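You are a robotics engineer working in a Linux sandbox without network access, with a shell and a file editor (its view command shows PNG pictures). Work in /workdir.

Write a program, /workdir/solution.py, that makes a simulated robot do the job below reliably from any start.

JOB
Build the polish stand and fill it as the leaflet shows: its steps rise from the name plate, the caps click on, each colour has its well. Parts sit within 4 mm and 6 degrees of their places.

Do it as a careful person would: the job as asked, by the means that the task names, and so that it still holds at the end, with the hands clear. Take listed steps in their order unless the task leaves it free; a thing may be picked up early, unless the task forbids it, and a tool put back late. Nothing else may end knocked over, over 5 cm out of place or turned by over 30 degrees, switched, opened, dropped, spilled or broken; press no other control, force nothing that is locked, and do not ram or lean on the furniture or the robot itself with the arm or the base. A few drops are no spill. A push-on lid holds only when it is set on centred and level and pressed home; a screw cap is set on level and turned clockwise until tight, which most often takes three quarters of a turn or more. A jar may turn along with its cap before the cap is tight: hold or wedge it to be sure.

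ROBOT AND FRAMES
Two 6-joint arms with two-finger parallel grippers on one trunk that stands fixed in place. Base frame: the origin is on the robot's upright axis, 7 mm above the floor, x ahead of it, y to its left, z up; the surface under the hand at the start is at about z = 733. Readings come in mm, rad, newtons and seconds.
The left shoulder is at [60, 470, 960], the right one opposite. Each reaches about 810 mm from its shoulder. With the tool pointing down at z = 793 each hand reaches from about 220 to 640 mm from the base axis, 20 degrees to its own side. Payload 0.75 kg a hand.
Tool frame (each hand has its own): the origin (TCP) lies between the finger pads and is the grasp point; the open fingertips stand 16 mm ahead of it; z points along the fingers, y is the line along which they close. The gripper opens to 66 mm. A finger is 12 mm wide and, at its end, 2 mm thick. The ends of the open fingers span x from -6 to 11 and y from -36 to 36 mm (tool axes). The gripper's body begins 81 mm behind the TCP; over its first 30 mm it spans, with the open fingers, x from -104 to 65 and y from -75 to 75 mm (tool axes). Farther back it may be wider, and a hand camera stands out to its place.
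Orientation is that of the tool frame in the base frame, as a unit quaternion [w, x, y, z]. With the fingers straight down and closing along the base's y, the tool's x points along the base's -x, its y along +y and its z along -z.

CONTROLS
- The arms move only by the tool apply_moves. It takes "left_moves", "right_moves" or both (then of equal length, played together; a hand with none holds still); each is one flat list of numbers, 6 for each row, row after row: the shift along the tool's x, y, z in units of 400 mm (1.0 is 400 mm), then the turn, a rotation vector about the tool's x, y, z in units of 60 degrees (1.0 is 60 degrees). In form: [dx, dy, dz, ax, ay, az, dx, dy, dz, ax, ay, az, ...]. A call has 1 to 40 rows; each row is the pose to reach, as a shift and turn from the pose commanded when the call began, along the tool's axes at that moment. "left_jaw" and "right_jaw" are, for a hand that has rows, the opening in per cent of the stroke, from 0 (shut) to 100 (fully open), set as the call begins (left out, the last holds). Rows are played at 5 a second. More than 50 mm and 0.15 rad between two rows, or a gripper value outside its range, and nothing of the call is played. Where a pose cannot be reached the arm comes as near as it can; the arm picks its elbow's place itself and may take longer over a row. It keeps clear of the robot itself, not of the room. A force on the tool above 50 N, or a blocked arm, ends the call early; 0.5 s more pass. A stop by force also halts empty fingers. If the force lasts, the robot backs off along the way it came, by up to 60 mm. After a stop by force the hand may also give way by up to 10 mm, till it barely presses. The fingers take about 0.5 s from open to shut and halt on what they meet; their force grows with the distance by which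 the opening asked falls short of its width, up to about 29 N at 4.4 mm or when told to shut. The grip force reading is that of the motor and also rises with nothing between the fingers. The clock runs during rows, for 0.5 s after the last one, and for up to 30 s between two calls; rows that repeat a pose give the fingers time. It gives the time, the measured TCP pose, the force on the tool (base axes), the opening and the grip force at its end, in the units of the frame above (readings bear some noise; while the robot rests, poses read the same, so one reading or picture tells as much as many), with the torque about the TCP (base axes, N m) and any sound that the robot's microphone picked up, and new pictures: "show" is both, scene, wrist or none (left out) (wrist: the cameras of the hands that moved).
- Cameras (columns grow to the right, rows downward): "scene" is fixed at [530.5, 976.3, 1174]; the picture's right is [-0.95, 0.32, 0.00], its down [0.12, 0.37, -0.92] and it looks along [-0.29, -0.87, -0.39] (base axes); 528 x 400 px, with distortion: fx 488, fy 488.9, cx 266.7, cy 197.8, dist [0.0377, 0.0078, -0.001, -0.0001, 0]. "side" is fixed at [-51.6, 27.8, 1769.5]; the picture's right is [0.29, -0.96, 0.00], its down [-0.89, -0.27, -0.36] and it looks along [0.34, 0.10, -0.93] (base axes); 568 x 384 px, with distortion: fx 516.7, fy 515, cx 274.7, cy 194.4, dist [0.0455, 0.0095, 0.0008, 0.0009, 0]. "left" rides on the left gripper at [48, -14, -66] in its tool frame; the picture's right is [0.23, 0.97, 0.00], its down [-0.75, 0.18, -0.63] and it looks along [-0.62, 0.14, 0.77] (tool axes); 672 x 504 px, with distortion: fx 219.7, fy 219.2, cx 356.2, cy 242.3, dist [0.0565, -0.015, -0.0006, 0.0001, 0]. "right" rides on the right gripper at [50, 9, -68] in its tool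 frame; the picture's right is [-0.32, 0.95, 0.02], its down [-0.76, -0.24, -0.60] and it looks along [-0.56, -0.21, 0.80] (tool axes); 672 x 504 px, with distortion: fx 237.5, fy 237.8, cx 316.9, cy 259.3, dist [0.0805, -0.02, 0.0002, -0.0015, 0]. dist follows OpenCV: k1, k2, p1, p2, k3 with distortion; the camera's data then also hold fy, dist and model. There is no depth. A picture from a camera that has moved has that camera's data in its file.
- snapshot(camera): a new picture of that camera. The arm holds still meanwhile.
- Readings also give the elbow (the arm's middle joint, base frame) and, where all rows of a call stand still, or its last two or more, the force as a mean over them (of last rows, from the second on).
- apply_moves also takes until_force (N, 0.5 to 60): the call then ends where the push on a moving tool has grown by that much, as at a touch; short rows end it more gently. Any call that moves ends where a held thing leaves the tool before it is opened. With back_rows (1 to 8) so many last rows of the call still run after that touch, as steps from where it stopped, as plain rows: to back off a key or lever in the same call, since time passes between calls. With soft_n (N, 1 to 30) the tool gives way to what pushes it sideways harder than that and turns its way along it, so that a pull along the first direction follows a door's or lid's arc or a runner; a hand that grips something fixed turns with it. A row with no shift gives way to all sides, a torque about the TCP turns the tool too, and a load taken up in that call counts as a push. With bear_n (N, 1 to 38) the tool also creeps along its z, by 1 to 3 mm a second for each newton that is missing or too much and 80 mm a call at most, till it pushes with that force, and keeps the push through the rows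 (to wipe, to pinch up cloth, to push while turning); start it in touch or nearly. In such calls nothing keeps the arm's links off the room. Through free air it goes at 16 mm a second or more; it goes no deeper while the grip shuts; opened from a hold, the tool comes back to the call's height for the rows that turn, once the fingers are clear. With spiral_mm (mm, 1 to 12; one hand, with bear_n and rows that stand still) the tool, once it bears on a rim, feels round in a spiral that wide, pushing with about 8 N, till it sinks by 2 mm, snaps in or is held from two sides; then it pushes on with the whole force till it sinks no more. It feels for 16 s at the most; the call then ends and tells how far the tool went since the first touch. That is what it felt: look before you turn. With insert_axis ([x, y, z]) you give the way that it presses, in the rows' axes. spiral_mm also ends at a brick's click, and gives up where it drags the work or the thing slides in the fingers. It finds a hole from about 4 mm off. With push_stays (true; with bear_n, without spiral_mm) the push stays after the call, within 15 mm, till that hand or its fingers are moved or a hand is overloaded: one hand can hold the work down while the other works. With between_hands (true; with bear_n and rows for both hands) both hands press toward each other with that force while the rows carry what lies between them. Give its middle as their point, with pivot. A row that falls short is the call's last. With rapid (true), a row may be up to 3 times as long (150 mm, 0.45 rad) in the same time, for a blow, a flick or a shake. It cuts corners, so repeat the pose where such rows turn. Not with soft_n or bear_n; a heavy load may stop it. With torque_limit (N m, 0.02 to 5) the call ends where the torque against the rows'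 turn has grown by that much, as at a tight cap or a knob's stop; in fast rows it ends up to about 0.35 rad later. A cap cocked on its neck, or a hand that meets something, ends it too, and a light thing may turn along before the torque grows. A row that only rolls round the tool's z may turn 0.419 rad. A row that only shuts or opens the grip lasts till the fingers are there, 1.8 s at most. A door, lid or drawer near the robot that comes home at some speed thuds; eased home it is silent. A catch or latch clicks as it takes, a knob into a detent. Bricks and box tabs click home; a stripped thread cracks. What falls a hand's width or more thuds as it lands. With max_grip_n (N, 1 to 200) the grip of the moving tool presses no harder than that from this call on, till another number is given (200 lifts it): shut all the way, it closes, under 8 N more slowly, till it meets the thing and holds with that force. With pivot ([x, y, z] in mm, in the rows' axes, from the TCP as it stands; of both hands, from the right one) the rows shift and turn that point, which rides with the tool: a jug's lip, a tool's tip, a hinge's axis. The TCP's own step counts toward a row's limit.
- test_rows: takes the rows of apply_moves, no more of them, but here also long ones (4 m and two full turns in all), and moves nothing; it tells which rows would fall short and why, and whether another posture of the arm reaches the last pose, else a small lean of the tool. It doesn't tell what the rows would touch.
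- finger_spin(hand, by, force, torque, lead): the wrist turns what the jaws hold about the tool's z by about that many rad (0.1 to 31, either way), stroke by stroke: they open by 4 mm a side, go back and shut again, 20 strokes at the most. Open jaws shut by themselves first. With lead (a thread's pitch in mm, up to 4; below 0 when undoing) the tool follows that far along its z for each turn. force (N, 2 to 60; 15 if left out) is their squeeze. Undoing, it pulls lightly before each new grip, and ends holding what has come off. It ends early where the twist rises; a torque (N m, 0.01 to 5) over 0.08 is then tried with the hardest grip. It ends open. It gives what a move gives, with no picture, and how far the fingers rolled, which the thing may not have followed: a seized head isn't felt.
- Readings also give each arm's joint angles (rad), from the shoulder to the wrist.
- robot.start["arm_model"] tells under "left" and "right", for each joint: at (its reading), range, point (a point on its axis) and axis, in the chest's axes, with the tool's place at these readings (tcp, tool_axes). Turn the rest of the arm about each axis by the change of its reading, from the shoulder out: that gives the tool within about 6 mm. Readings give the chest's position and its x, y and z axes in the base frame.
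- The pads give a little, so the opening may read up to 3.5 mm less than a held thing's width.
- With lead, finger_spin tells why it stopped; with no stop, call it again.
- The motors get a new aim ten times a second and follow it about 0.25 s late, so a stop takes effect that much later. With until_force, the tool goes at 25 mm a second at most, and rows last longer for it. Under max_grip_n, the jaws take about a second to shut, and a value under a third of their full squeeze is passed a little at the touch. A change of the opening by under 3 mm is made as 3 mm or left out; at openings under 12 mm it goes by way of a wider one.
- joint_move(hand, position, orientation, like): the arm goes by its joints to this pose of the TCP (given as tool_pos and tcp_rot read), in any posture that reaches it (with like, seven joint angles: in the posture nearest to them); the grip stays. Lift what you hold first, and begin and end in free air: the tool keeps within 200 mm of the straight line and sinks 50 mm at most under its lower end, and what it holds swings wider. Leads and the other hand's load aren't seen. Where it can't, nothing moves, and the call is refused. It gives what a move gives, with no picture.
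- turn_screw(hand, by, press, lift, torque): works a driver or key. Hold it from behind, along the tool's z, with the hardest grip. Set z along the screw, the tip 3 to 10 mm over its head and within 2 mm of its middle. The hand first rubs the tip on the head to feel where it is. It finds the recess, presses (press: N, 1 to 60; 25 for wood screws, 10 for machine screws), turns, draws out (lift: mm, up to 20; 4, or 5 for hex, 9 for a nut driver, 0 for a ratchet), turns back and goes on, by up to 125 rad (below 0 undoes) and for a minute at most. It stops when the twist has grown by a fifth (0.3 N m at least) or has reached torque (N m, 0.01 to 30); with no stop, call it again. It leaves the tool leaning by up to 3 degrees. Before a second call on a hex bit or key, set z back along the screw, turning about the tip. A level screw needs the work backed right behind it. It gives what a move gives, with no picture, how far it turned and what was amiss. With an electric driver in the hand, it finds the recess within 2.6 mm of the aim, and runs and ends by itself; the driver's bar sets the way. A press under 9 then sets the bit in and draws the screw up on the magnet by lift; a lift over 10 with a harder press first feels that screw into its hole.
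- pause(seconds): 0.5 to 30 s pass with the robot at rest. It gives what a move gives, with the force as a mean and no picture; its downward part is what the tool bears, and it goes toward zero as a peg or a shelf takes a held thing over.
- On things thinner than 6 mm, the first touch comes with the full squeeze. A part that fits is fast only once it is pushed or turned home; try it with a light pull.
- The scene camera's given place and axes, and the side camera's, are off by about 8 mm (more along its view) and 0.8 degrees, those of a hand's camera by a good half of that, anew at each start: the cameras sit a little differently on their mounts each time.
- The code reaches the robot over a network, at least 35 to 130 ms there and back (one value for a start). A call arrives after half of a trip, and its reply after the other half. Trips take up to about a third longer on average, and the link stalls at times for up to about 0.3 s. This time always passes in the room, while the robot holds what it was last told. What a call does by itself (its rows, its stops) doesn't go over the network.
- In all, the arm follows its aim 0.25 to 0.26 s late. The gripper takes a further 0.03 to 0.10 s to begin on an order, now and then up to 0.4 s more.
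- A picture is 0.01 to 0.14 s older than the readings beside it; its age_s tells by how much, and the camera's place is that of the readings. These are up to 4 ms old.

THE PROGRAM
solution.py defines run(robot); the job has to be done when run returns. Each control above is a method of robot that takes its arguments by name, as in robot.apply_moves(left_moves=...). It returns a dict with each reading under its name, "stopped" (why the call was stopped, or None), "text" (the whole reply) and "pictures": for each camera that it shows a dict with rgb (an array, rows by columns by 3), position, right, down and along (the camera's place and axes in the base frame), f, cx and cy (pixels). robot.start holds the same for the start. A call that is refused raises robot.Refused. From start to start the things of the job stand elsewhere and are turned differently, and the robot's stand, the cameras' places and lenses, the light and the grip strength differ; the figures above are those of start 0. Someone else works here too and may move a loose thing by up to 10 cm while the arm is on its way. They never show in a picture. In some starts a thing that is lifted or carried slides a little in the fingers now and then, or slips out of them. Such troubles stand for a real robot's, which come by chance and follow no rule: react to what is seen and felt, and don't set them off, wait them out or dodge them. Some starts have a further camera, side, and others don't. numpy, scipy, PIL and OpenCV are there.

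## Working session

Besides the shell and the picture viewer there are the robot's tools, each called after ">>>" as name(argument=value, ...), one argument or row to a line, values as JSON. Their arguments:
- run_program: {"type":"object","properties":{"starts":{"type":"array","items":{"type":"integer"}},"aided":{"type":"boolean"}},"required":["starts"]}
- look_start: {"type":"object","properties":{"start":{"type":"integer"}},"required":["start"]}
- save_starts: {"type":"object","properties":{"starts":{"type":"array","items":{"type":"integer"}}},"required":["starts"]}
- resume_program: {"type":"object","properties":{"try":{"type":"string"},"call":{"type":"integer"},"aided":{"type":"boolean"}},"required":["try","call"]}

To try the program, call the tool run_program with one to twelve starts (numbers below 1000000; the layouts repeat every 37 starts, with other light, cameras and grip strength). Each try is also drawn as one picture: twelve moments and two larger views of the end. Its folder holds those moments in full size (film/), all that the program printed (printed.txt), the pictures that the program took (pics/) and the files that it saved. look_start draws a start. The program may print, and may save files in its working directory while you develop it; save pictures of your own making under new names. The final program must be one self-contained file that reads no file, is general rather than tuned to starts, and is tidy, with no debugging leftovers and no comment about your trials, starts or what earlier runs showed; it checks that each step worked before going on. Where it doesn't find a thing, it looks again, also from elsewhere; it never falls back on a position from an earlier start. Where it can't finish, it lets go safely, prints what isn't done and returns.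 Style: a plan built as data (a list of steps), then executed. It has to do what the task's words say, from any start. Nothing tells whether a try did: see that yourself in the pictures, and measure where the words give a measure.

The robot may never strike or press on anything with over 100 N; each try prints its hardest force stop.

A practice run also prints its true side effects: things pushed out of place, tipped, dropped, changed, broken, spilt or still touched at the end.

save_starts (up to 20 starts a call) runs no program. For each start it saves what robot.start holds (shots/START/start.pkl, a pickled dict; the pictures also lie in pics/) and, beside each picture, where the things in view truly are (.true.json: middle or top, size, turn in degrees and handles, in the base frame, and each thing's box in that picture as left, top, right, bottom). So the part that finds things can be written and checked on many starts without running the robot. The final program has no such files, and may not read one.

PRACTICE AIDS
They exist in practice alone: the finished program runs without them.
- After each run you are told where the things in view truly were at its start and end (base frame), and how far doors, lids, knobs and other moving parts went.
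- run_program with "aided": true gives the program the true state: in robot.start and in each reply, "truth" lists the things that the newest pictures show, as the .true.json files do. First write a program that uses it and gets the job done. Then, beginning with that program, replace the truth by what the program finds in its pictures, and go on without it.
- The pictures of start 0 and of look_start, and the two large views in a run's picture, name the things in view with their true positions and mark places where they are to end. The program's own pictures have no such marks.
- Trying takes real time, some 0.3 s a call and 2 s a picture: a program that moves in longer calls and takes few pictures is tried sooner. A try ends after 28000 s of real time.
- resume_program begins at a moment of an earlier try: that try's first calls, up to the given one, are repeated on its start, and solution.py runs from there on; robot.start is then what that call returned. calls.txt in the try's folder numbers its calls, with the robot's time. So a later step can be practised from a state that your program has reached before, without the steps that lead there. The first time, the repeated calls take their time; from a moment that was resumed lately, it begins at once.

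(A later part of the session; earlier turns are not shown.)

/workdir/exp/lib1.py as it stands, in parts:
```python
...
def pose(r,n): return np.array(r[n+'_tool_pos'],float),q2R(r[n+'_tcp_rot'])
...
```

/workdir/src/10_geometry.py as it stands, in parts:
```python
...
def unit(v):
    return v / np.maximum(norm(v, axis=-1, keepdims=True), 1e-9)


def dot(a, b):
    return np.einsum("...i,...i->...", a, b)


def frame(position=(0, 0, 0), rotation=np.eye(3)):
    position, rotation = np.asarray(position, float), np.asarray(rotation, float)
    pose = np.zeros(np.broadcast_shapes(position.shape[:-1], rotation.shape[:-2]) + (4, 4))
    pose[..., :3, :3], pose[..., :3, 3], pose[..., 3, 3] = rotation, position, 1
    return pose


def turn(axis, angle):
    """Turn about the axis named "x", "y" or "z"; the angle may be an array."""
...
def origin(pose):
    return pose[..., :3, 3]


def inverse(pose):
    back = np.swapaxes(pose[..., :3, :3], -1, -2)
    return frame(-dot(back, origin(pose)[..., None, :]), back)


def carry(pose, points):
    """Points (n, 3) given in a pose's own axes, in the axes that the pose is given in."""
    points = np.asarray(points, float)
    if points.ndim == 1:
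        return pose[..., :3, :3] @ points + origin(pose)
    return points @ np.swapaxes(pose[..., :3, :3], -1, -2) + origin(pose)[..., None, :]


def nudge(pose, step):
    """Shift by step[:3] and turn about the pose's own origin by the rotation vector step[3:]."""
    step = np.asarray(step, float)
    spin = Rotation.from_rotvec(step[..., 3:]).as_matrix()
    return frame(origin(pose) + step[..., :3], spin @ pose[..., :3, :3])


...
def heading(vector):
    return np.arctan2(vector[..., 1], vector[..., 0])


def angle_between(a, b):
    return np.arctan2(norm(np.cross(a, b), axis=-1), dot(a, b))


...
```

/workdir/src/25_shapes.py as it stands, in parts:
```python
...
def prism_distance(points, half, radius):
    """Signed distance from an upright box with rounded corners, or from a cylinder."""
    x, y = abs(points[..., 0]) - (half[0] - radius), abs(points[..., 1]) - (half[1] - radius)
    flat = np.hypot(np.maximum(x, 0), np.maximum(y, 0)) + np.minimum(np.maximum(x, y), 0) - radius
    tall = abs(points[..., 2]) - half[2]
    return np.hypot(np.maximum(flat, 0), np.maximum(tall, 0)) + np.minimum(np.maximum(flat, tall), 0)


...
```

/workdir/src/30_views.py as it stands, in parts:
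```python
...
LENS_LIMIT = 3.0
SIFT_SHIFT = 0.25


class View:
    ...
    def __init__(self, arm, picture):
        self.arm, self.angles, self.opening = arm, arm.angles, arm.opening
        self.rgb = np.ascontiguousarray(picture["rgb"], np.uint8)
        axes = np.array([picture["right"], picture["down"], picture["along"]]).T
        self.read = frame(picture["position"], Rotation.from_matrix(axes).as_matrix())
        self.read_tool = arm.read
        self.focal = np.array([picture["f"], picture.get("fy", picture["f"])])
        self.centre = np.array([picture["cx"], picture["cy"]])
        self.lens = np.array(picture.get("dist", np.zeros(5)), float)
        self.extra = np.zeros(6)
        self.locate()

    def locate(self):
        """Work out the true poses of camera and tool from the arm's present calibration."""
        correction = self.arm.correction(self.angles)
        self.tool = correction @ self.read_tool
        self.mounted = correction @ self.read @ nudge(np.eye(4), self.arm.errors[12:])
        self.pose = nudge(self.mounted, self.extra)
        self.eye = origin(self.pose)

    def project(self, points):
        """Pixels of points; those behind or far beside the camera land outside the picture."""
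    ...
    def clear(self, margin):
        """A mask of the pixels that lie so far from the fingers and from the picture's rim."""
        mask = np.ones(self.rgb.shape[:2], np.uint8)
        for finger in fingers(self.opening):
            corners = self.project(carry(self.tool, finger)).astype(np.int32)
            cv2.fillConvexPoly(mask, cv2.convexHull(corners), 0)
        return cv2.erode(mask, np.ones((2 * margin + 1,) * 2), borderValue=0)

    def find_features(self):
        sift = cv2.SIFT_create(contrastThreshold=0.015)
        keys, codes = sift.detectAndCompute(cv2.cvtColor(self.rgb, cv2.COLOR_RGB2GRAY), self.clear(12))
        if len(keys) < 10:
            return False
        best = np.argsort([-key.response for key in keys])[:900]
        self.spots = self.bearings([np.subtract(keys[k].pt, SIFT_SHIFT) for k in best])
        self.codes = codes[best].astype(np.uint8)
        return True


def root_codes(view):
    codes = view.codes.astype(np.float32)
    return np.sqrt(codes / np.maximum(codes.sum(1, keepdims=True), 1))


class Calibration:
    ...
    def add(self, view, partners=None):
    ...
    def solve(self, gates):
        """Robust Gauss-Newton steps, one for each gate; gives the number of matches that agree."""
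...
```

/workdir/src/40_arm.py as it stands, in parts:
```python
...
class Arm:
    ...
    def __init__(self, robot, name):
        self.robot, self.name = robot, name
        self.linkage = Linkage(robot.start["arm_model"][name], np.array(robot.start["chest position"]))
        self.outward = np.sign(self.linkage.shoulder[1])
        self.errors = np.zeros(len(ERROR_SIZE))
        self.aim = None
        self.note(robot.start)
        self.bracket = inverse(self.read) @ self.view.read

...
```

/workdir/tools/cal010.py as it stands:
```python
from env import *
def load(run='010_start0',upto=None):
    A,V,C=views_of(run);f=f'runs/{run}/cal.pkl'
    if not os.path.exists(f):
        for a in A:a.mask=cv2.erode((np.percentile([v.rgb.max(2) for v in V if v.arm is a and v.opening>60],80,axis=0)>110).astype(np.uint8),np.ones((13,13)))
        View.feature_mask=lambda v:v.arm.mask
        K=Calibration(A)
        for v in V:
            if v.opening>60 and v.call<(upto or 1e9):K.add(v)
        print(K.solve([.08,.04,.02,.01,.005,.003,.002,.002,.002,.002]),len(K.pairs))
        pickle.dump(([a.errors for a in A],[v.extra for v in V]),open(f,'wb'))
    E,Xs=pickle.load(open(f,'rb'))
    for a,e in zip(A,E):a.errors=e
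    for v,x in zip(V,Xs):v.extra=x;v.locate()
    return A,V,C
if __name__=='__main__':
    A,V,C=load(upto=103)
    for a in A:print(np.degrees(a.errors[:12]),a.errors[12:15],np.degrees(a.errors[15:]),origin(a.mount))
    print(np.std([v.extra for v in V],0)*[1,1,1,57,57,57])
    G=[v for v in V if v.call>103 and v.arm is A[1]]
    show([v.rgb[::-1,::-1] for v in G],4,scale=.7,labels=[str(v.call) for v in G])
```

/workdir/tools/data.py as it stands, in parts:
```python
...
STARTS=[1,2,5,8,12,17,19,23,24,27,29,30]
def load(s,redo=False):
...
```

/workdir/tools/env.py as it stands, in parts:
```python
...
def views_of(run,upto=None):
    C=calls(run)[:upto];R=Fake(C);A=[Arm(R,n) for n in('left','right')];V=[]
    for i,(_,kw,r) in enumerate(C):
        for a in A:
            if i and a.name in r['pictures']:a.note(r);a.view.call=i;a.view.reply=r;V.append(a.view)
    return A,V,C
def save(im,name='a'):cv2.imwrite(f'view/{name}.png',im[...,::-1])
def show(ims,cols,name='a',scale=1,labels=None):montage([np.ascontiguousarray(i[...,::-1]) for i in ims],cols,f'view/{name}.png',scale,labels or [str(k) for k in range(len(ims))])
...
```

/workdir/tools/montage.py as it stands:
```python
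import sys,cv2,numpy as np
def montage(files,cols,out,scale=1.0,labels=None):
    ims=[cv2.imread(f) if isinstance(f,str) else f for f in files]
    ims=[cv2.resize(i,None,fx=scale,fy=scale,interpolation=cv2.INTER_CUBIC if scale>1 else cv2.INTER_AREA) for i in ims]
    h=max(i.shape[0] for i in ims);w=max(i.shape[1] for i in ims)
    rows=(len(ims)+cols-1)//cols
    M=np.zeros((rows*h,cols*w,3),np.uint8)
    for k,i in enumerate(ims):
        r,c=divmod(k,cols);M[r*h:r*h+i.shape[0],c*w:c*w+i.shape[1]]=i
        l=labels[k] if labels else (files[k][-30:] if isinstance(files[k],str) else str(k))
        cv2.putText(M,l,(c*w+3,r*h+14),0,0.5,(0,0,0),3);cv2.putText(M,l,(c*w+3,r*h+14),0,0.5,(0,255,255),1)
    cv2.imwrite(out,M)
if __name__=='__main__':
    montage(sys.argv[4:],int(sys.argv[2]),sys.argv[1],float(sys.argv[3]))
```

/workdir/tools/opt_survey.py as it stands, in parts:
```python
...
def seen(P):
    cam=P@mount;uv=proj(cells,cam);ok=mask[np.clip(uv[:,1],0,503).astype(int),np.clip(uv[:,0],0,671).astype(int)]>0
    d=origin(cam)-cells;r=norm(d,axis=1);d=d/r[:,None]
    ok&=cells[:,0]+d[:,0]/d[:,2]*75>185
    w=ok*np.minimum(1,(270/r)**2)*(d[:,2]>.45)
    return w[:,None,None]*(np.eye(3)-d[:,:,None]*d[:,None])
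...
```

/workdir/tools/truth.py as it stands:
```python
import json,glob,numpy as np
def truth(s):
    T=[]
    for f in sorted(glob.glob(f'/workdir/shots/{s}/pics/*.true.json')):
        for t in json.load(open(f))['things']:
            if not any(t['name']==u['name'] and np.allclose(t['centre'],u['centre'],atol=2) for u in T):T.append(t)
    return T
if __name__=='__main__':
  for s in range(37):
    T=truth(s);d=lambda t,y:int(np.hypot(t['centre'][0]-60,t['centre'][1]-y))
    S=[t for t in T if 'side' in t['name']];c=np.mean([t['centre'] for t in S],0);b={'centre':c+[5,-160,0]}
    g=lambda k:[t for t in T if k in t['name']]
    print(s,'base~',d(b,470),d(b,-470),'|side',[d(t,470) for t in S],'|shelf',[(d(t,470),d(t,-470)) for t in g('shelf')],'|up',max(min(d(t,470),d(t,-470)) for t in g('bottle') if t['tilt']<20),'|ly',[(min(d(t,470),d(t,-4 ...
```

View /workdir/view/a.png

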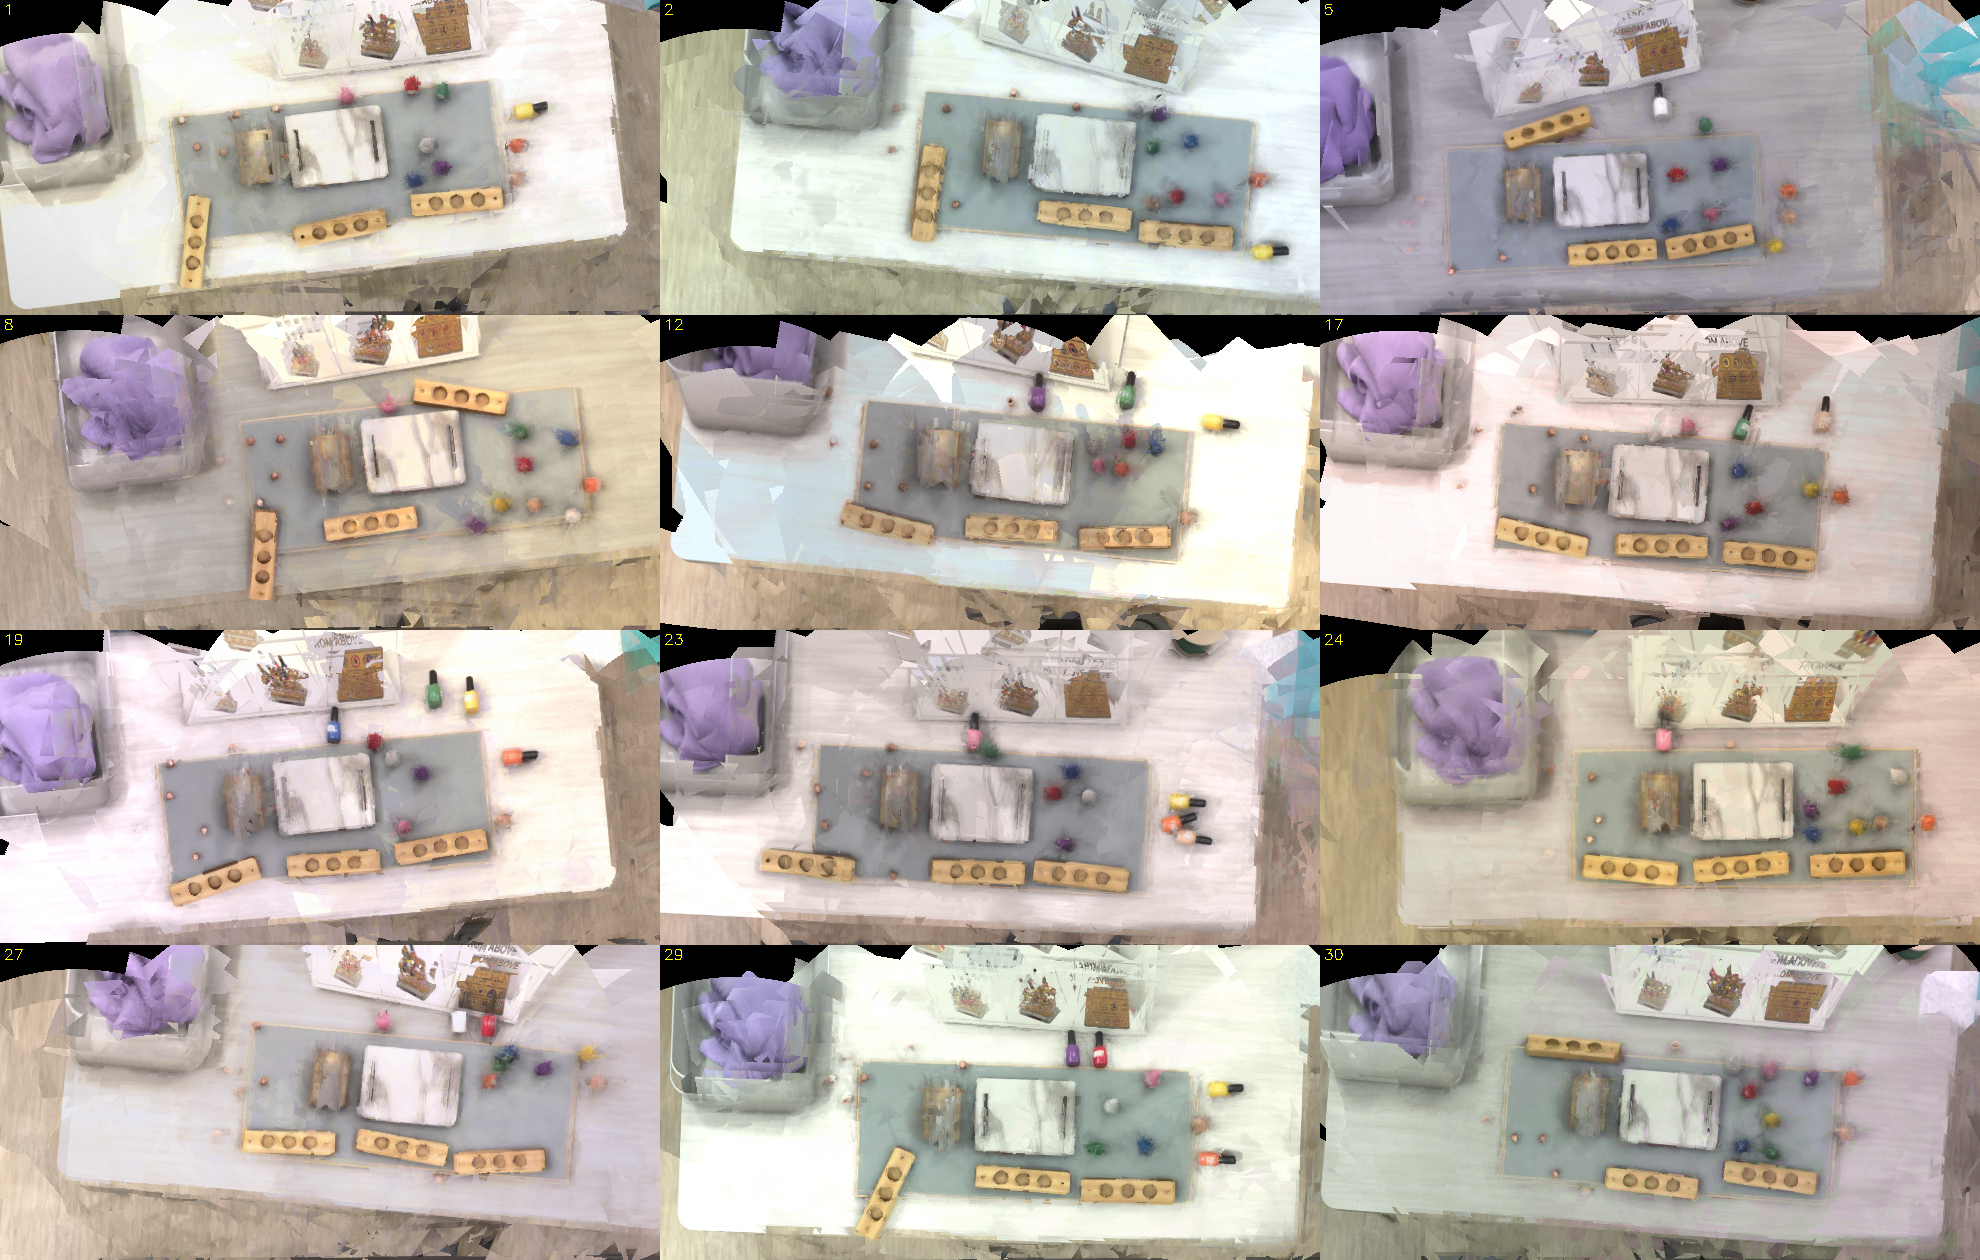

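```bash
cd /workdir && ./py - <<'E'
from data import *
def chroma(c):
    l=np.log(np.asarray(c,float)+8);return np.stack([l[...,0]-l[...,1],l[...,1]-l[...,2]],-1)
def col(V,p):
    o=[]
    for v in V:
        u,w=v.project(np.array(p,float)).round().astype(int)
        if 0<=u<672 and 0<=w<504 and v.m[w,u] and norm(v.eye-p)<420:o.append(v.rgb[w,u])
    return o
for s in STARTS:
    A,V,C=load(s);T=truth(s)
    for a in A:
        U=[v for v in V if v.arm is a]
        for v in U:v.m=v.clear(4)
        px=np.concatenate([v.rgb[::6,::6].reshape(-1,3) for v in U]);m=np.concatenate([v.m[::6,::6].ravel() for v in U])>0
        ok=(px.max(1)<245)
        w1=np.median(chroma(px[ok&m&(px.min(1)>90)]),0);f=px[~m&(px.max(1)<100)];w2=chroma(f.mean(0))
        P=dict(shelf=[np.add(t['centre'],[np.cos(np.radians(t['yaw']))*k,np.sin(np.radians(t['yaw']))*k,6]) for t in T if 'shelf' in t['name'] for k in(-65,65)],cap=[t['centre'] for t in T if 'cap' in t['name']],
               peg=[np.add(t['centre'],[-44*np.sin(np.radians(t['yaw'])),44*np.cos(np.radians(t['yaw'])),44]) for t in T if 'side' in t['name']],blk=[np.add(t['centre'],[0,0,18]) for t in T if 'bottle' in t['name'] and t['tilt']<5])
        o=''
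        for k,ps in P.items():
            c=sum([col(U,p) for p in ps],[])
            if c:o+=f' {k} {np.median(chroma(c),0)-w1} {int(np.median(np.max(c,1)))}'
        print(s,a.name[0],w1,w2-w1,int(f.mean()),o)
E
```

```text
1 l [0.03 0.09] [ 0.02 -0.  ] 44  shelf [0.15 0.29] 234 cap [0.14 0.1 ] 228 peg [0.26 0.13] 144 blk [ 0.01 -0.04] 44
1 r [0.08 0.08] [-0.03 -0.07] 42  shelf [0.11 0.2 ] 222 cap [-0.02 -0.05] 167 peg [0.21 0.08] 123 blk [-0.02 -0.1 ] 46
2 l [-0.04  0.06] [ 0.   -0.02] 42  shelf [0.18 0.27] 212 cap [0.25 0.07] 155 peg [0.24 0.11] 125 blk [-0.   -0.05] 42
2 r [-0.04 -0.  ] [-0.02 -0.03] 45  shelf [0.14 0.24] 208 cap [0.2  0.08] 124 peg [0.04 0.  ] 221 blk [-0.01 -0.05] 46
5 l [ 0.04 -0.07] [-0. -0.] 38  shelf [0.17 0.41] 207 cap [0.24 0.17] 185 peg [0.28 0.21] 122 blk [-0. -0.] 36
5 r [0.03 0.01] [-0.03 -0.01] 38  shelf [0.16 0.36] 210 peg [0.17 0.1 ] 90 blk [-0.01 -0.05] 40
8 l [0.06 0.03] [ 0.01 -0.02] 36  shelf [0.19 0.22] 220 cap [0.22 0.03] 189 peg [0.32 0.09] 139 blk [ 0.03 -0.06] 41
8 r [0.09 0.16] [ 0.01 -0.05] 44  shelf [0.06 0.25] 255 cap [0.33 0.11] 239 peg [0.29 0.11] 141 blk [ 0.02 -0.07] 52
12 l [0.03 0.01] [0.04 0.02] 38  shelf [0.15 0.24] 188 cap [0.27 0.11] 124 peg [0.09 0.03] 151 blk [ 0.02 -0.01] 91
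12 r [0.07 0.13] [-0.01 -0.02] 47  shelf [0.11 0.2 ] 254 peg [-0.01 -0.01] 175 blk [ 0.02 -0.05] 61
17 l [0.09 0.03] [0.02 0.01] 42  shelf [0.12 0.32] 225 cap [0.18 0.13] 149 peg [0.03 0.04] 157 blk [0.02 0.02] 49
17 r [0.07 0.03] [0.01 0.02] 32  shelf [0.13 0.3 ] 193 blk [0.05 0.02] 35
19 l [ 0.07 -0.03] [0.02 0.01] 42  shelf [0.16 0.26] 219 cap [0.22 0.09] 147 peg [0.07 0.04] 160 blk [ 0.05 -0.02] 44
19 r [0.11 0.11] [-0.03 -0.04] 44  shelf [0.14 0.25] 244 peg [0.24 0.08] 162 blk [-0.02 -0.06] 48
23 l [0.06 0.02] [-0.01 -0.02] 39  shelf [0.13 0.28] 200 cap [0.19 0.1 ] 105 peg [0.04 0.01] 163 blk [ 0.01 -0.02] 36
23 r [0.07 0.01] [-0.01 -0.02] 41  shelf [0.14 0.32] 224 peg [0.27 0.16] 116 blk [-0.   -0.05] 40
24 l [0.06 0.1 ] [-0.    0.02] 44  shelf [0.14 0.39] 229 cap [0.18 0.13] 212 peg [0.16 0.13] 137 blk [0.03 0.02] 41
24 r [0.12 0.08] [-0.01  0.01] 42  shelf [0.12 0.38] 241 cap [0.13 0.12] 241 peg [-0.01  0.03] 181 blk [-0.02  0.01] 45
27 l [0.06 0.04] [0.02 0.01] 45  shelf [0.11 0.29] 254 cap [0.23 0.13] 214 peg [0.17 0.12] 159 blk [ 0.04 -0.  ] 48
27 r [ 0.07 -0.02] [0.02 0.01] 45  shelf [0.15 0.24] 235 cap [0.24 0.1 ] 186 peg [0.25 0.1 ] 167 blk [ 0.04 -0.01] 55
29 l [-0.03  0.07] [-0.   -0.02] 41  shelf [0.17 0.29] 234 cap [0.19 0.06] 211 peg [0.11 0.03] 148 blk [-0.01 -0.05] 43
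29 r [-0.01  0.08] [-0.01 -0.02] 42  shelf [0.16 0.26] 218 peg [ 0.02 -0.01] 202 blk [ 0.01 -0.03] 44
30 l [-0.03  0.07] [ 0.01 -0.01] 38  shelf [0.15 0.27] 206 cap [0.22 0.1 ] 145 peg [0.08 0.03] 153 blk [0.01 0.  ] 42
30 r [ 0.07 -0.04] [-0.02 -0.  ] 39  shelf [0.14 0.24] 231 cap [0.24 0.1 ] 161 peg [0.31 0.13] 140 blk [-0.01 -0.03] 48
```

```bash
cd /workdir && ./py - <<'E'
from data import *
ims=[]
for s,ks in((12,(2,8,12+18)),(8,(0,8,11+18)),(29,(2,3,8+18))):
    A,V,C=load(s)
    for k in ks:
        v=V[k];U=[u for u in V if u.arm is v.arm]
        px=np.concatenate([u.rgb[::6,::6].reshape(-1,3) for u in U]);px=np.log(px[px.max(1)<245]+1.);w=np.exp(np.median(px-px.mean(1,keepdims=True),0))
        f=cv2.GaussianBlur(v.rgb.astype(np.float32),(0,0),.8)/w;l=np.log(f+8);a=l[...,0]-l[...,1];b=l[...,1]-l[...,2];Vv=f.max(2)
        im=f.clip(0,255).astype(np.uint8)
        im[(a>.1)&(b<a+.03)&(b>-.03)&(a<.55)&(Vv>70)]=(255,0,255);im[(b>.16)&(a<b-.03)&(a>0)]=(0,255,0);im[(Vv<80)&(abs(a)<.17)&(abs(b)<.17)]=(0,0,255);im[v.clear(3)==0]=0
        ims.append(im[::-1,::-1][60:])
show(ims,3,scale=.9)
E
```

```text
(no output)
```

View /workdir/view/a.png

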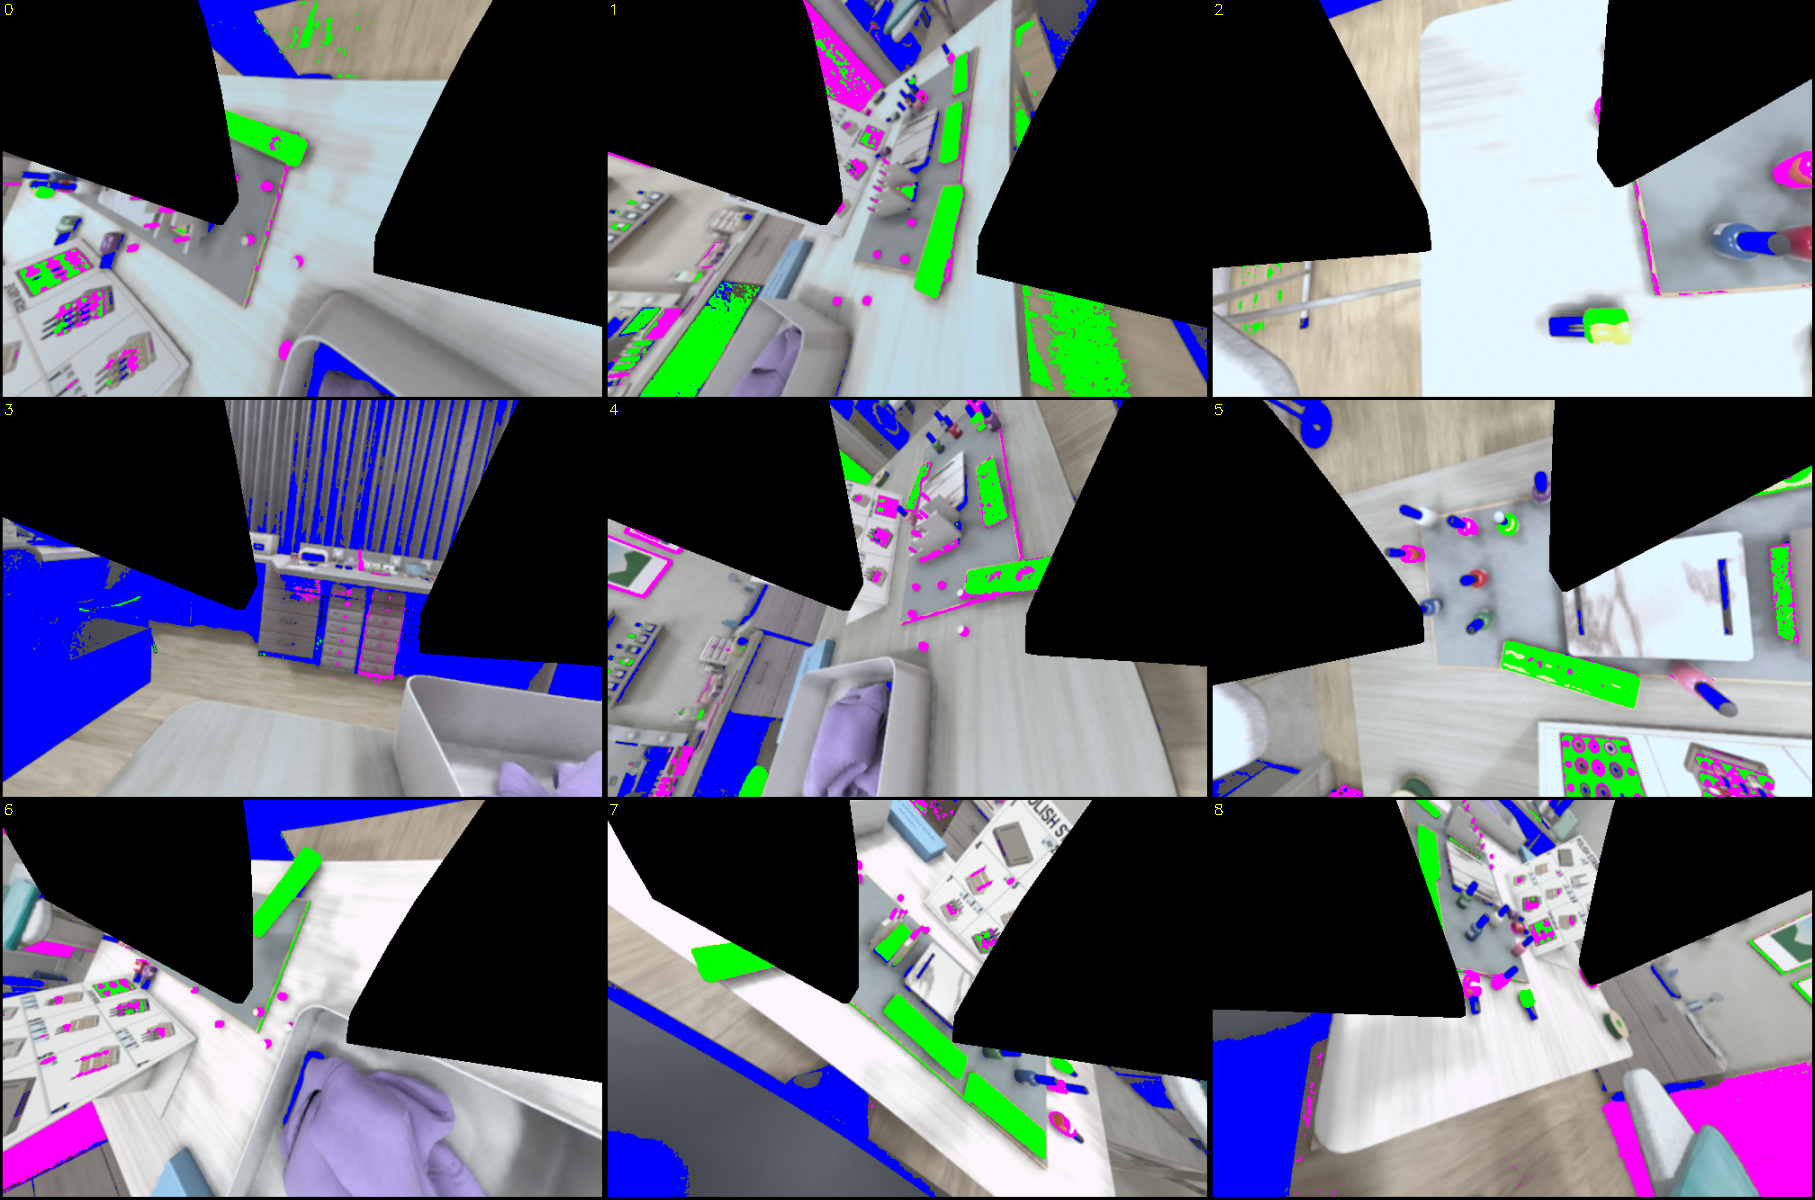

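```bash
cd /workdir && cat > src/27_parts.py <<'E'
# ---------------------------------------------------------------- the parts, at their nominal size

class Piece:
    """A convex prism with rounded corners; its profile lists (height, inset) from the bottom up.

    With one level only it is a mark on another piece. `look` tells how it stands out in a picture.
    """

    def __init__(self, look, place, half, radius, profile):
        self.look, self.radius, self.solid = look, radius, len(profile) > 1
        bottom, top = profile[0][0], profile[-1][0]
        self.middle, self.half = np.r_[place, (bottom + top) / 2], np.r_[half, (top - bottom) / 2]
        count = 32 if radius else 4
        way = turn("z", (np.arange(count) + 0.5) * 2 * np.pi / count)[:, :2, 0]
        core = place + np.sign(way) * (self.half[:2] - radius)
        self.corners = np.concatenate([np.c_[core + way * (radius - inset), np.full(count, z)]
                                       for z, inset in profile])

    def distance(self, points):
        return prism_distance(points - self.middle, self.half, self.radius)


def slab(look, place, half, *heights, radius=0):
    return Piece(look, place, half, radius, [(z, 0) for z in heights])


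def turned(look, place, radius, *profile):
    return Piece(look, place, (radius, radius), radius, profile)


class Kind:
    """A rigid shape. Its origin is the middle of its underside."""

    def __init__(self, name, pieces):
        self.name, self.pieces = name, pieces
        self.solids = [piece for piece in pieces if piece.solid]
        self.corners = np.concatenate([piece.corners for piece in pieces])
        self.height = self.corners[:, 2].max()
        self.extent = norm(self.corners - Z * self.height / 2, axis=1).max()


STEP, TREADS, TAB, PEG = 44.0, (30.0, 58.5, 87.0), 12.0, 21.0
SPAN, WELL_PITCH, WELL_FLOOR = 76.5, 42.0, 3.0

BASE = Kind("base", [slab("light", (0, 0), (73, 96), TAB, radius=8),
                     slab(None, (0, 0), (73, 96), 0, TAB, radius=8)]
            + [slab("dark", (0, y), (44.5, 4.4), TAB) for y in (-SPAN, SPAN)])
SIDE = Kind("side", [slab(None, (0, 0), (44, 4), 0, TAB)]
            + [slab("plain", ((k - 1) * STEP, 0), (STEP / 2, 4), TAB, z) for k, z in enumerate(TREADS)]
            + [turned("copper", ((k - 1) * STEP, 0), 3.1, (z, 0), (z + PEG - 3, 0), (z + PEG, 1.5))
               for k, z in enumerate(TREADS)])
SHELF = Kind("shelf", [slab("bamboo", (0, 0), (21, 91), 0, 13, radius=3)]
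             + [turned("dark", (0, y), 3.8, (13, 0)) for y in (-SPAN, SPAN)]
             + [turned("dark", (0, k * WELL_PITCH), 14.4, (13, 0)) for k in (-1, 0, 1)])
CAP = Kind("cap", [turned("copper", (0, 0), 7.6, (0, 0), (9, 0), (12.4, 1.5)),
                   turned("dark", (0, 0), 4, (0, 0))])
BOTTLE = Kind("bottle", [turned("plain", (0, 0), 13.8, (0, 1.8), (3, 0), (28, 0), (33, 1.8), (36, 5.5)),
                         turned("dark", (0, 0), 8.1, (36, 0), (66, 0.7), (67, 1.5))])


class Part:
    """A thing of some kind, at some pose and of some scale."""

    def __init__(self, kind, pose, scale=1.0):
        self.kind, self.pose, self.scale = kind, pose, scale
        self.support, self.seen = 0.0, 0

    def at(self, pose):
        return Part(self.kind, pose, self.scale)

    def point(self, local):
        return carry(self.pose, np.multiply(local, self.scale))

    def local(self, points):
        return (points - origin(self.pose)) @ self.pose[:3, :3] / self.scale

    @property
    def middle(self):
        return self.point(Z * self.kind.height / 2)

    @property
    def up(self):
        return self.pose[:3, 2]

    def distance(self, points):
        local = self.local(points)
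        return self.scale * np.min([piece.distance(local) for piece in self.kind.solids], 0)
E
cat > src/32_fit.py <<'E'
# ---------------------------------------------------------------- fitting a part to pictures

SIGHT = np.r_[1.5, 3.5, np.arange(7, 170, 6)]
ACROSS = np.arange(-15, 16)


def hidden(points, eye, others):
    """Which points other parts hide from the eye."""
    rays = points[:, None] + unit(eye - points)[:, None] * SIGHT[:, None]
    covered = np.zeros(len(points), bool)
    for other in others:
        near = np.flatnonzero(norm(rays[:, ::3] - other.middle, axis=2).min(1) < other.kind.extent + 12)
        if len(near):
            covered[near] |= other.distance(rays[near]).min(1) < -0.3
    return covered


def outline(part, view, others=()):
    """Visible points of a part's outline (in its own axes), their outward way in the picture
    and the piece that each belongs to."""
    points, tangents, owners = [], [], []
    for number, piece in enumerate(part.kind.pieces):
        if piece.look is None:
            continue
        pixels = view.project(part.point(piece.corners)).astype(np.float32)
        order = cv2.convexHull(pixels, returnPoints=False)[:, 0]
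        order = np.r_[order, order[0]]
        length = np.r_[0, np.cumsum(norm(np.diff(pixels[order], axis=0), axis=1))]
        if cv2.contourArea(pixels[order]) <= 0.9 * length[-1]:
            continue
        count = int(np.clip(length[-1] / 4, 10, 70))
        marks = np.interp((np.arange(count) + 0.5) / count * length[-1], length, np.arange(len(order)))
        start, end = piece.corners[order[marks.astype(int)]], piece.corners[order[marks.astype(int) + 1]]
        points.extend(start + (end - start) * (marks % 1)[:, None])
        tangents.extend(unit(end - start))
        owners.extend([number] * count)
    points, tangents, owners = np.reshape(points, (-1, 3)), np.reshape(tangents, (-1, 3)), np.array(owners, int)
    pixels = view.project(part.point(points))
    keep = np.flatnonzero(view.shows("anything", pixels) > 0)
    rays = points[keep, None] + unit(part.local(view.eye) - points[keep])[:, None] * SIGHT[:, None]
    looks = np.array([piece.look for piece in part.kind.pieces])[owners[keep]]
    covered = hidden(part.point(points[keep]), view.eye, others)
    for number, piece in enumerate(part.kind.pieces):
        if piece.solid:
            seam = (looks == piece.look) & (piece.distance(points[keep]) < 0.5)
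            covered |= (owners[keep] != number) & (seam | (piece.distance(rays).min(1) < -0.1))
    keep = keep[~covered]
    along = unit(view.project(part.point(points[keep] + 0.2 * tangents[keep])) - pixels[keep])
    return points[keep], along[:, ::-1] * [1, -1], owners[keep]


def edges_across(view, pixels, outward, stride, looks):
    """Places (pixels outward) and strengths (0 to 1) of the edges that cross short lines."""
    line = pixels[:, None] + (outward * stride[:, None])[:, None] * ACROSS[:, None]
    aside = (outward[:, ::-1] * [1, -1])[:, None]
    colours = sum(cv2.remap(view.rgb, (line + k * aside).astype(np.float32), None, cv2.INTER_LINEAR)
                  .astype(np.float32) for k in (-0.8, 0, 0.8)) / 3
    change = (2 * (colours[:, 1:-3] - colours[:, 3:-1]) + colours[:, :-4] - colours[:, 4:]) / 3
    size = norm(change, axis=2)
    before, peak, after = size[:, :-2], size[:, 1:-1], size[:, 2:]
    lighter = change[:, 1:-1].sum(2) > 0
    warmth = np.log((colours[..., 0] + 8) / (colours[..., 2] + 8))
    warmer = warmth[:, :-6] - warmth[:, 6:] > 0.015
    looks = looks[:, None]
    fitting = np.select([looks == "dark", looks == "light", looks == "plain"], [~lighter, lighter, True], warmer)
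    fitting &= (peak >= before) & (peak > after) & (view.shows("anything", line[:, 3:-3]) > 0)
    fine = np.clip((after - before) / np.maximum(2 * (2 * peak - before - after), 1e-6), -0.5, 0.5)
    return (ACROSS[3:-3] + fine) * stride[:, None], fitting * peak ** 2 / (peak ** 2 + 20 ** 2), 1 - 2.0 * lighter


def gather_edges(part, views, axes, reach, others):
    """For each outline point: the edges near it, the pixels to a mm there, its piece, and how
    it moves when the part shifts, turns (both in the given axes) and grows."""
    found = []
    looks = np.array([piece.look for piece in part.kind.pieces])
    for view in views:
        local, outward, owners = outline(part, view, others)
        if len(local):
            points = part.point(local)
            pixels = view.project(points)
            slope = np.stack([dot(view.project(points + 0.1 * axis) - pixels, outward) / 0.1
                              for axis in axes[:3, :3].T], 1)
            grow = dot(slope, (points - origin(part.pose)) @ axes[:3, :3])
            zoom = norm(slope, axis=1)
            found.append(edges_across(view, pixels, outward, np.maximum(0.55, reach * zoom / 12), looks[owners])
                         + (zoom, owners, np.c_[slope, np.cross(carry(inverse(axes), points), slope), grow]))
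    return [np.concatenate(column) for column in zip(*found)]


def fit(part, views, play, reaches=(6, 2), axes=None, growth=0.0, others=()):
    """The part, moved so that its outline lies on the pictures' edges.

    `play` is how far it is likely to be off along and about the axes. The result's `support`
    is the share of its visible outline that has an edge, and `seen` is how much was visible.
    """
    axes = frame(part.middle) if axes is None else axes
    spread = np.r_[play, growth, 0.3]
    result, total = part.at(part.pose), np.zeros(8)
    for reach in reaches:
        found = gather_edges(result, views, axes, reach, others)
        if not found:
            return part.at(part.pose)
        place, strength, glare, zoom, owners, moves = found
        start = total[:7].copy()
        for blur in np.geomspace(reach / 2, max(reach / 10, 0.3), 8):
            miss = place - (moves @ ((total[:7] - start) * spread[:7]))[:, None] - glare * total[7] * spread[7]
            width = np.maximum(blur * zoom, 0.6)
            belief = strength * np.exp(-0.5 * (miss / width[:, None]) ** 2)
            belief *= strength / (belief.sum(1, keepdims=True) + 0.1)
            weight = belief.sum(1) + 1e-9
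            rows = np.c_[moves, dot(belief, glare) / weight] * spread
            weighted = rows.T * weight / (0.6 + width ** 2)
            total += np.linalg.solve(weighted @ rows + np.eye(8), weighted @ (dot(belief, miss) / weight) - total)
        step = (total[:7] - start) * spread[:7]
        result.pose = axes @ nudge(np.eye(4), step[:6]) @ inverse(axes) @ result.pose
        result.scale *= 1 + step[6]
    backing = (strength * (abs(miss) < np.maximum(0.6 * zoom, 0.9)[:, None])).max(1)
    result.support, result.seen = backing.mean(), len(backing)
    result.backing = np.array([backing[owners == k].sum() / max(np.sum(owners == k), 8)
                               for k in range(len(part.kind.pieces))])
    return result
E
python - <<'E'
s=open('/workdir/src/30_views.py').read()
s=s.replace('''        self.extra = np.zeros(6)
        self.locate()
''','''        self.extra, self.classes = np.zeros(6), None
        self.locate()
''')
s=s.replace('''    def find_features(self):''','''    def classify(self):
        """For each pixel, one bit for each of the LOOKS."""
        colours = cv2.GaussianBlur(self.rgb.astype(np.float32), (0, 0), 0.7) / self.arm.white
        red, yellow = np.moveaxis(-np.diff(np.log(colours + 8)), 2, 0)
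        bright = np.maximum(np.maximum(colours[..., 0], colours[..., 1]), colours[..., 2])
        copper = (red > 0.1) & (red < 0.55) & (yellow > -0.03) & (yellow < red + 0.03) & (bright > 70)
        bamboo = (red > 0) & (yellow > 0.15) & (yellow > red - 0.03)
        dark = (bright < 85) & (abs(red) < 0.17) & (abs(yellow) < 0.17)
        return (self.clear(4) * (1 + 2 * copper + 4 * bamboo + 8 * dark)).astype(np.uint8)

    def shows(self, look, pixels):
        """1 where pixels have the look, -1 where they have not and 0 where nothing is to be seen."""
        if self.classes is None:
            self.classes = self.classify()
        pixels = np.clip(pixels + 0.5, 0, np.array(self.classes.shape[::-1]) - 1).astype(int)
        bits = self.classes[pixels[..., 1], pixels[..., 0]].astype(np.int8)
        return 2 * (bits >> LOOKS.index(look) & 1) - (bits & 1)

    def colours(self, points):
        """White-balanced colours at points (rows, columns, 3); NaN where they are out of sight."""
        pixels = self.project(points).astype(np.float32)
        colours = cv2.remap(self.rgb, pixels, None, cv2.INTER_LINEAR) / self.arm.white
        colours[self.shows("anything", pixels) == 0] = np.nan
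        return colours

    def find_features(self):''')
s=s.replace('SIFT_SHIFT = 0.25','SIFT_SHIFT = 0.25\nLOOKS = ("anything", "copper", "bamboo", "dark")')
s=s.replace('''def root_codes(view):''','''def white_of(views):
    """A camera's colour cast; most of what it sees is white or grey."""
    pixels = np.concatenate([view.rgb[::6, ::6].reshape(-1, 3) for view in views])
    logs = np.log(pixels[(pixels.max(1) < 225) & (pixels.min(1) > 30)] + 1.0)
    return np.exp(np.median(logs - logs.mean(1, keepdims=True), 0)).astype(np.float32)


def nearest_views(views, point, count=8):
    """The views that show a point largest."""
    showing = [view for view in views if view.shows("anything", view.project(point)) > 0]
    return sorted(showing, key=lambda view: norm(view.eye - point) / view.focal[0])[:count]


def root_codes(view):''')
open('/workdir/src/30_views.py','w').write(s)
s=open('/workdir/src/40_arm.py').read()
s=s.replace("        self.aim = None\n","        self.aim, self.white = None, np.ones(3, np.float32)\n")
open('/workdir/src/40_arm.py','w').write(s)
for f in('data','cal010'):
    s=open(f'/workdir/tools/{f}.py').read()
    s=s.replace("    return A,V,C\n","    for a in A:a.white=white_of([v for v in V if v.arm is a])\n    return A,V,C\n")
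    open(f'/workdir/tools/{f}.py','w').write(s)
E
cat >> tools/env.py <<'E'
def overlay(v,parts,centre=None,radius=None,size=300,others=()):
    """crop round a point with the outlines drawn"""
    parts=parts if isinstance(parts,(list,tuple)) else [parts]
    if centre is False:c=np.array([336,252]);r=336
    else:
        centre=parts[0].middle if centre is None else np.array(centre,float);radius=radius or parts[0].kind.extent*1.15+4
        c=v.project(centre);r=np.clip(radius*v.focal[0]/max(20,(centre-v.eye)@v.pose[:3,2]),8,336)
    k=size/2/r;M=np.array([[-k,0,size/2+k*c[0]],[0,-k,size/2+k*c[1]]]);im=cv2.warpAffine(v.rgb,M,(size,size),flags=cv2.INTER_CUBIC)
    for n,p in enumerate(parts):
        for q in v.project(p.point(outline(p,v,others)[0]))@M[:,:2].T+M[:,2]:cv2.circle(im,(q*8).astype(int),8,[(0,255,0),(255,0,0),(0,120,255)][n%3 if len(parts)<4 else 0],-1,cv2.LINE_AA,3)
    return im
def desc(p):
    return f'{p.kind.name} {p.middle.round(1)} yaw {np.degrees(heading(p.pose[:3,0])):.1f} tilt {np.degrees(angle_between(p.up,Z)):.1f} s {p.scale:.3f} sup {p.support:.2f} n {p.seen} {getattr(p,"backing","")}'
E
./py - <<'E'
from cal010 import *
A,V,C=load();V=[v for v in V if v.call<104]
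F=[5,5,5,.1,.1,.1];ims=[]
for k,p,yaw in((BASE,[355,158,743],0),(SIDE,[350,341,743],180),(SIDE,[350,295,743],180),(SHELF,[217,368,743],2),(SHELF,[232,142,743],3),(CAP,[417,541,733],0),(BOTTLE,[307,-138,743],0),(BOTTLE,[309,18,743],0)):
    P=Part(k,frame(p)@turn('z',np.radians(yaw)));U=nearest_views(V,P.middle,12);t=time.time()
    R=fit(P,U,F,(6,2,2),growth=.03);print(desc(R),'%.2f'%(time.time()-t));ims+=[overlay(v,R) for v in U[:3]]
    if k in(BASE,SHELF,SIDE):
      for n,pc in enumerate(k.pieces):
        if pc.look and (k is not SIDE or n>3):
            q=fit(Part(Kind('',[pc]),R.pose,R.scale),U,[3,3,3,0,0,0],(2,2),growth=0);q=fit(q,U,[9,9,9,0,0,0],(2,2),growth=.1)
            print('    ',n,carry(inverse(R.pose),q.point(pc.middle)),pc.half*q.scale)
show(ims,6)
E
```

```text
base [353.6 158.5 752.3] yaw 0.3 tilt 0.1 s 0.998 sup 0.83 n 1390 [0.66 0.   0.92 0.93] 0.07
     0 [-1.2  -0.89 11.89] [71.79 94.41  0.  ]
     2 [ -1.27 -76.49  12.02] [43.39  4.29  0.  ]
     3 [-1.31 76.6  11.87] [43.6   4.31  0.  ]
side [351.1 342.3 797.3] yaw -179.7 tilt 0.2 s 0.999 sup 0.56 n 1534 [0.   0.56 0.52 0.47 0.69 0.62 0.71] 0.13
     4 [-44.06  -0.14  40.32] [ 2.99  2.99 10.14]
     5 [-0.06 -0.1  69.11] [ 3.14  3.14 10.64]
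     6 [44.14  0.01 97.61] [ 3.14  3.14 10.64]
side [351.4 296.4 797.1] yaw -179.9 tilt 0.3 s 1.000 sup 0.59 n 1609 [0.   0.52 0.62 0.54 0.72 0.56 0.69] 0.13
     4 [-44.05   0.1   40.72] [ 3.1  3.1 10.5]
     5 [-0.09 -0.16 69.13] [ 3.07  3.07 10.41]
     6 [44.1  -0.06 97.82] [ 3.14  3.14 10.65]
shelf [218.9 370.2 750. ] yaw 1.7 tilt 0.3 s 1.000 sup 0.80 n 1529 [0.63 0.97 0.97 0.92 0.9  0.87] 0.08
     0 [ 0.03 -0.01  6.69] [20.98 90.93  6.49]
     1 [ -0.07 -76.39  13.27] [3.81 3.81 0.  ]
     2 [-0.02 76.44 13.32] [3.83 3.83 0.  ]
     3 [ -0.07 -42.04  12.89] [14.53 14.53  0.  ]
     4 [-0.02 -0.   12.92] [14.48 14.48  0.  ]
     5 [-0.02 42.03 13.  ] [14.49 14.49  0.  ]
shelf [233.5 143.5 749.8] yaw 2.8 tilt 0.5 s 1.001 sup 0.84 n 1349 [0.72 0.98 0.98 0.91 0.91 0.89] 0.08
     0 [-0.25  0.23  6.48] [21.03 91.13  6.51]
     1 [ -0.03 -76.51  13.06] [3.75 3.75 0.  ]
     2 [-0.06 76.68 13.16] [3.68 3.68 0.  ]
     3 [ -0.05 -42.06  13.11] [14.43 14.43  0.  ]
     4 [ 0.14 -0.03 13.07] [14.34 14.34  0.  ]
     5 [ 0.02 42.1  13.07] [14.66 14.66  0.  ]
cap [419.  542.5 740. ] yaw 0.9 tilt 4.3 s 1.007 sup 0.69 n 132 [0.69 0.  ] 0.03
bottle [ 308.2 -137.3  776.3] yaw 1.0 tilt 0.2 s 1.003 sup 0.76 n 620 [0.64 0.89] 0.05
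bottle [310.3  19.  776.2] yaw 2.5 tilt 0.2 s 1.008 sup 0.78 n 622 [0.66 0.92] 0.05
```

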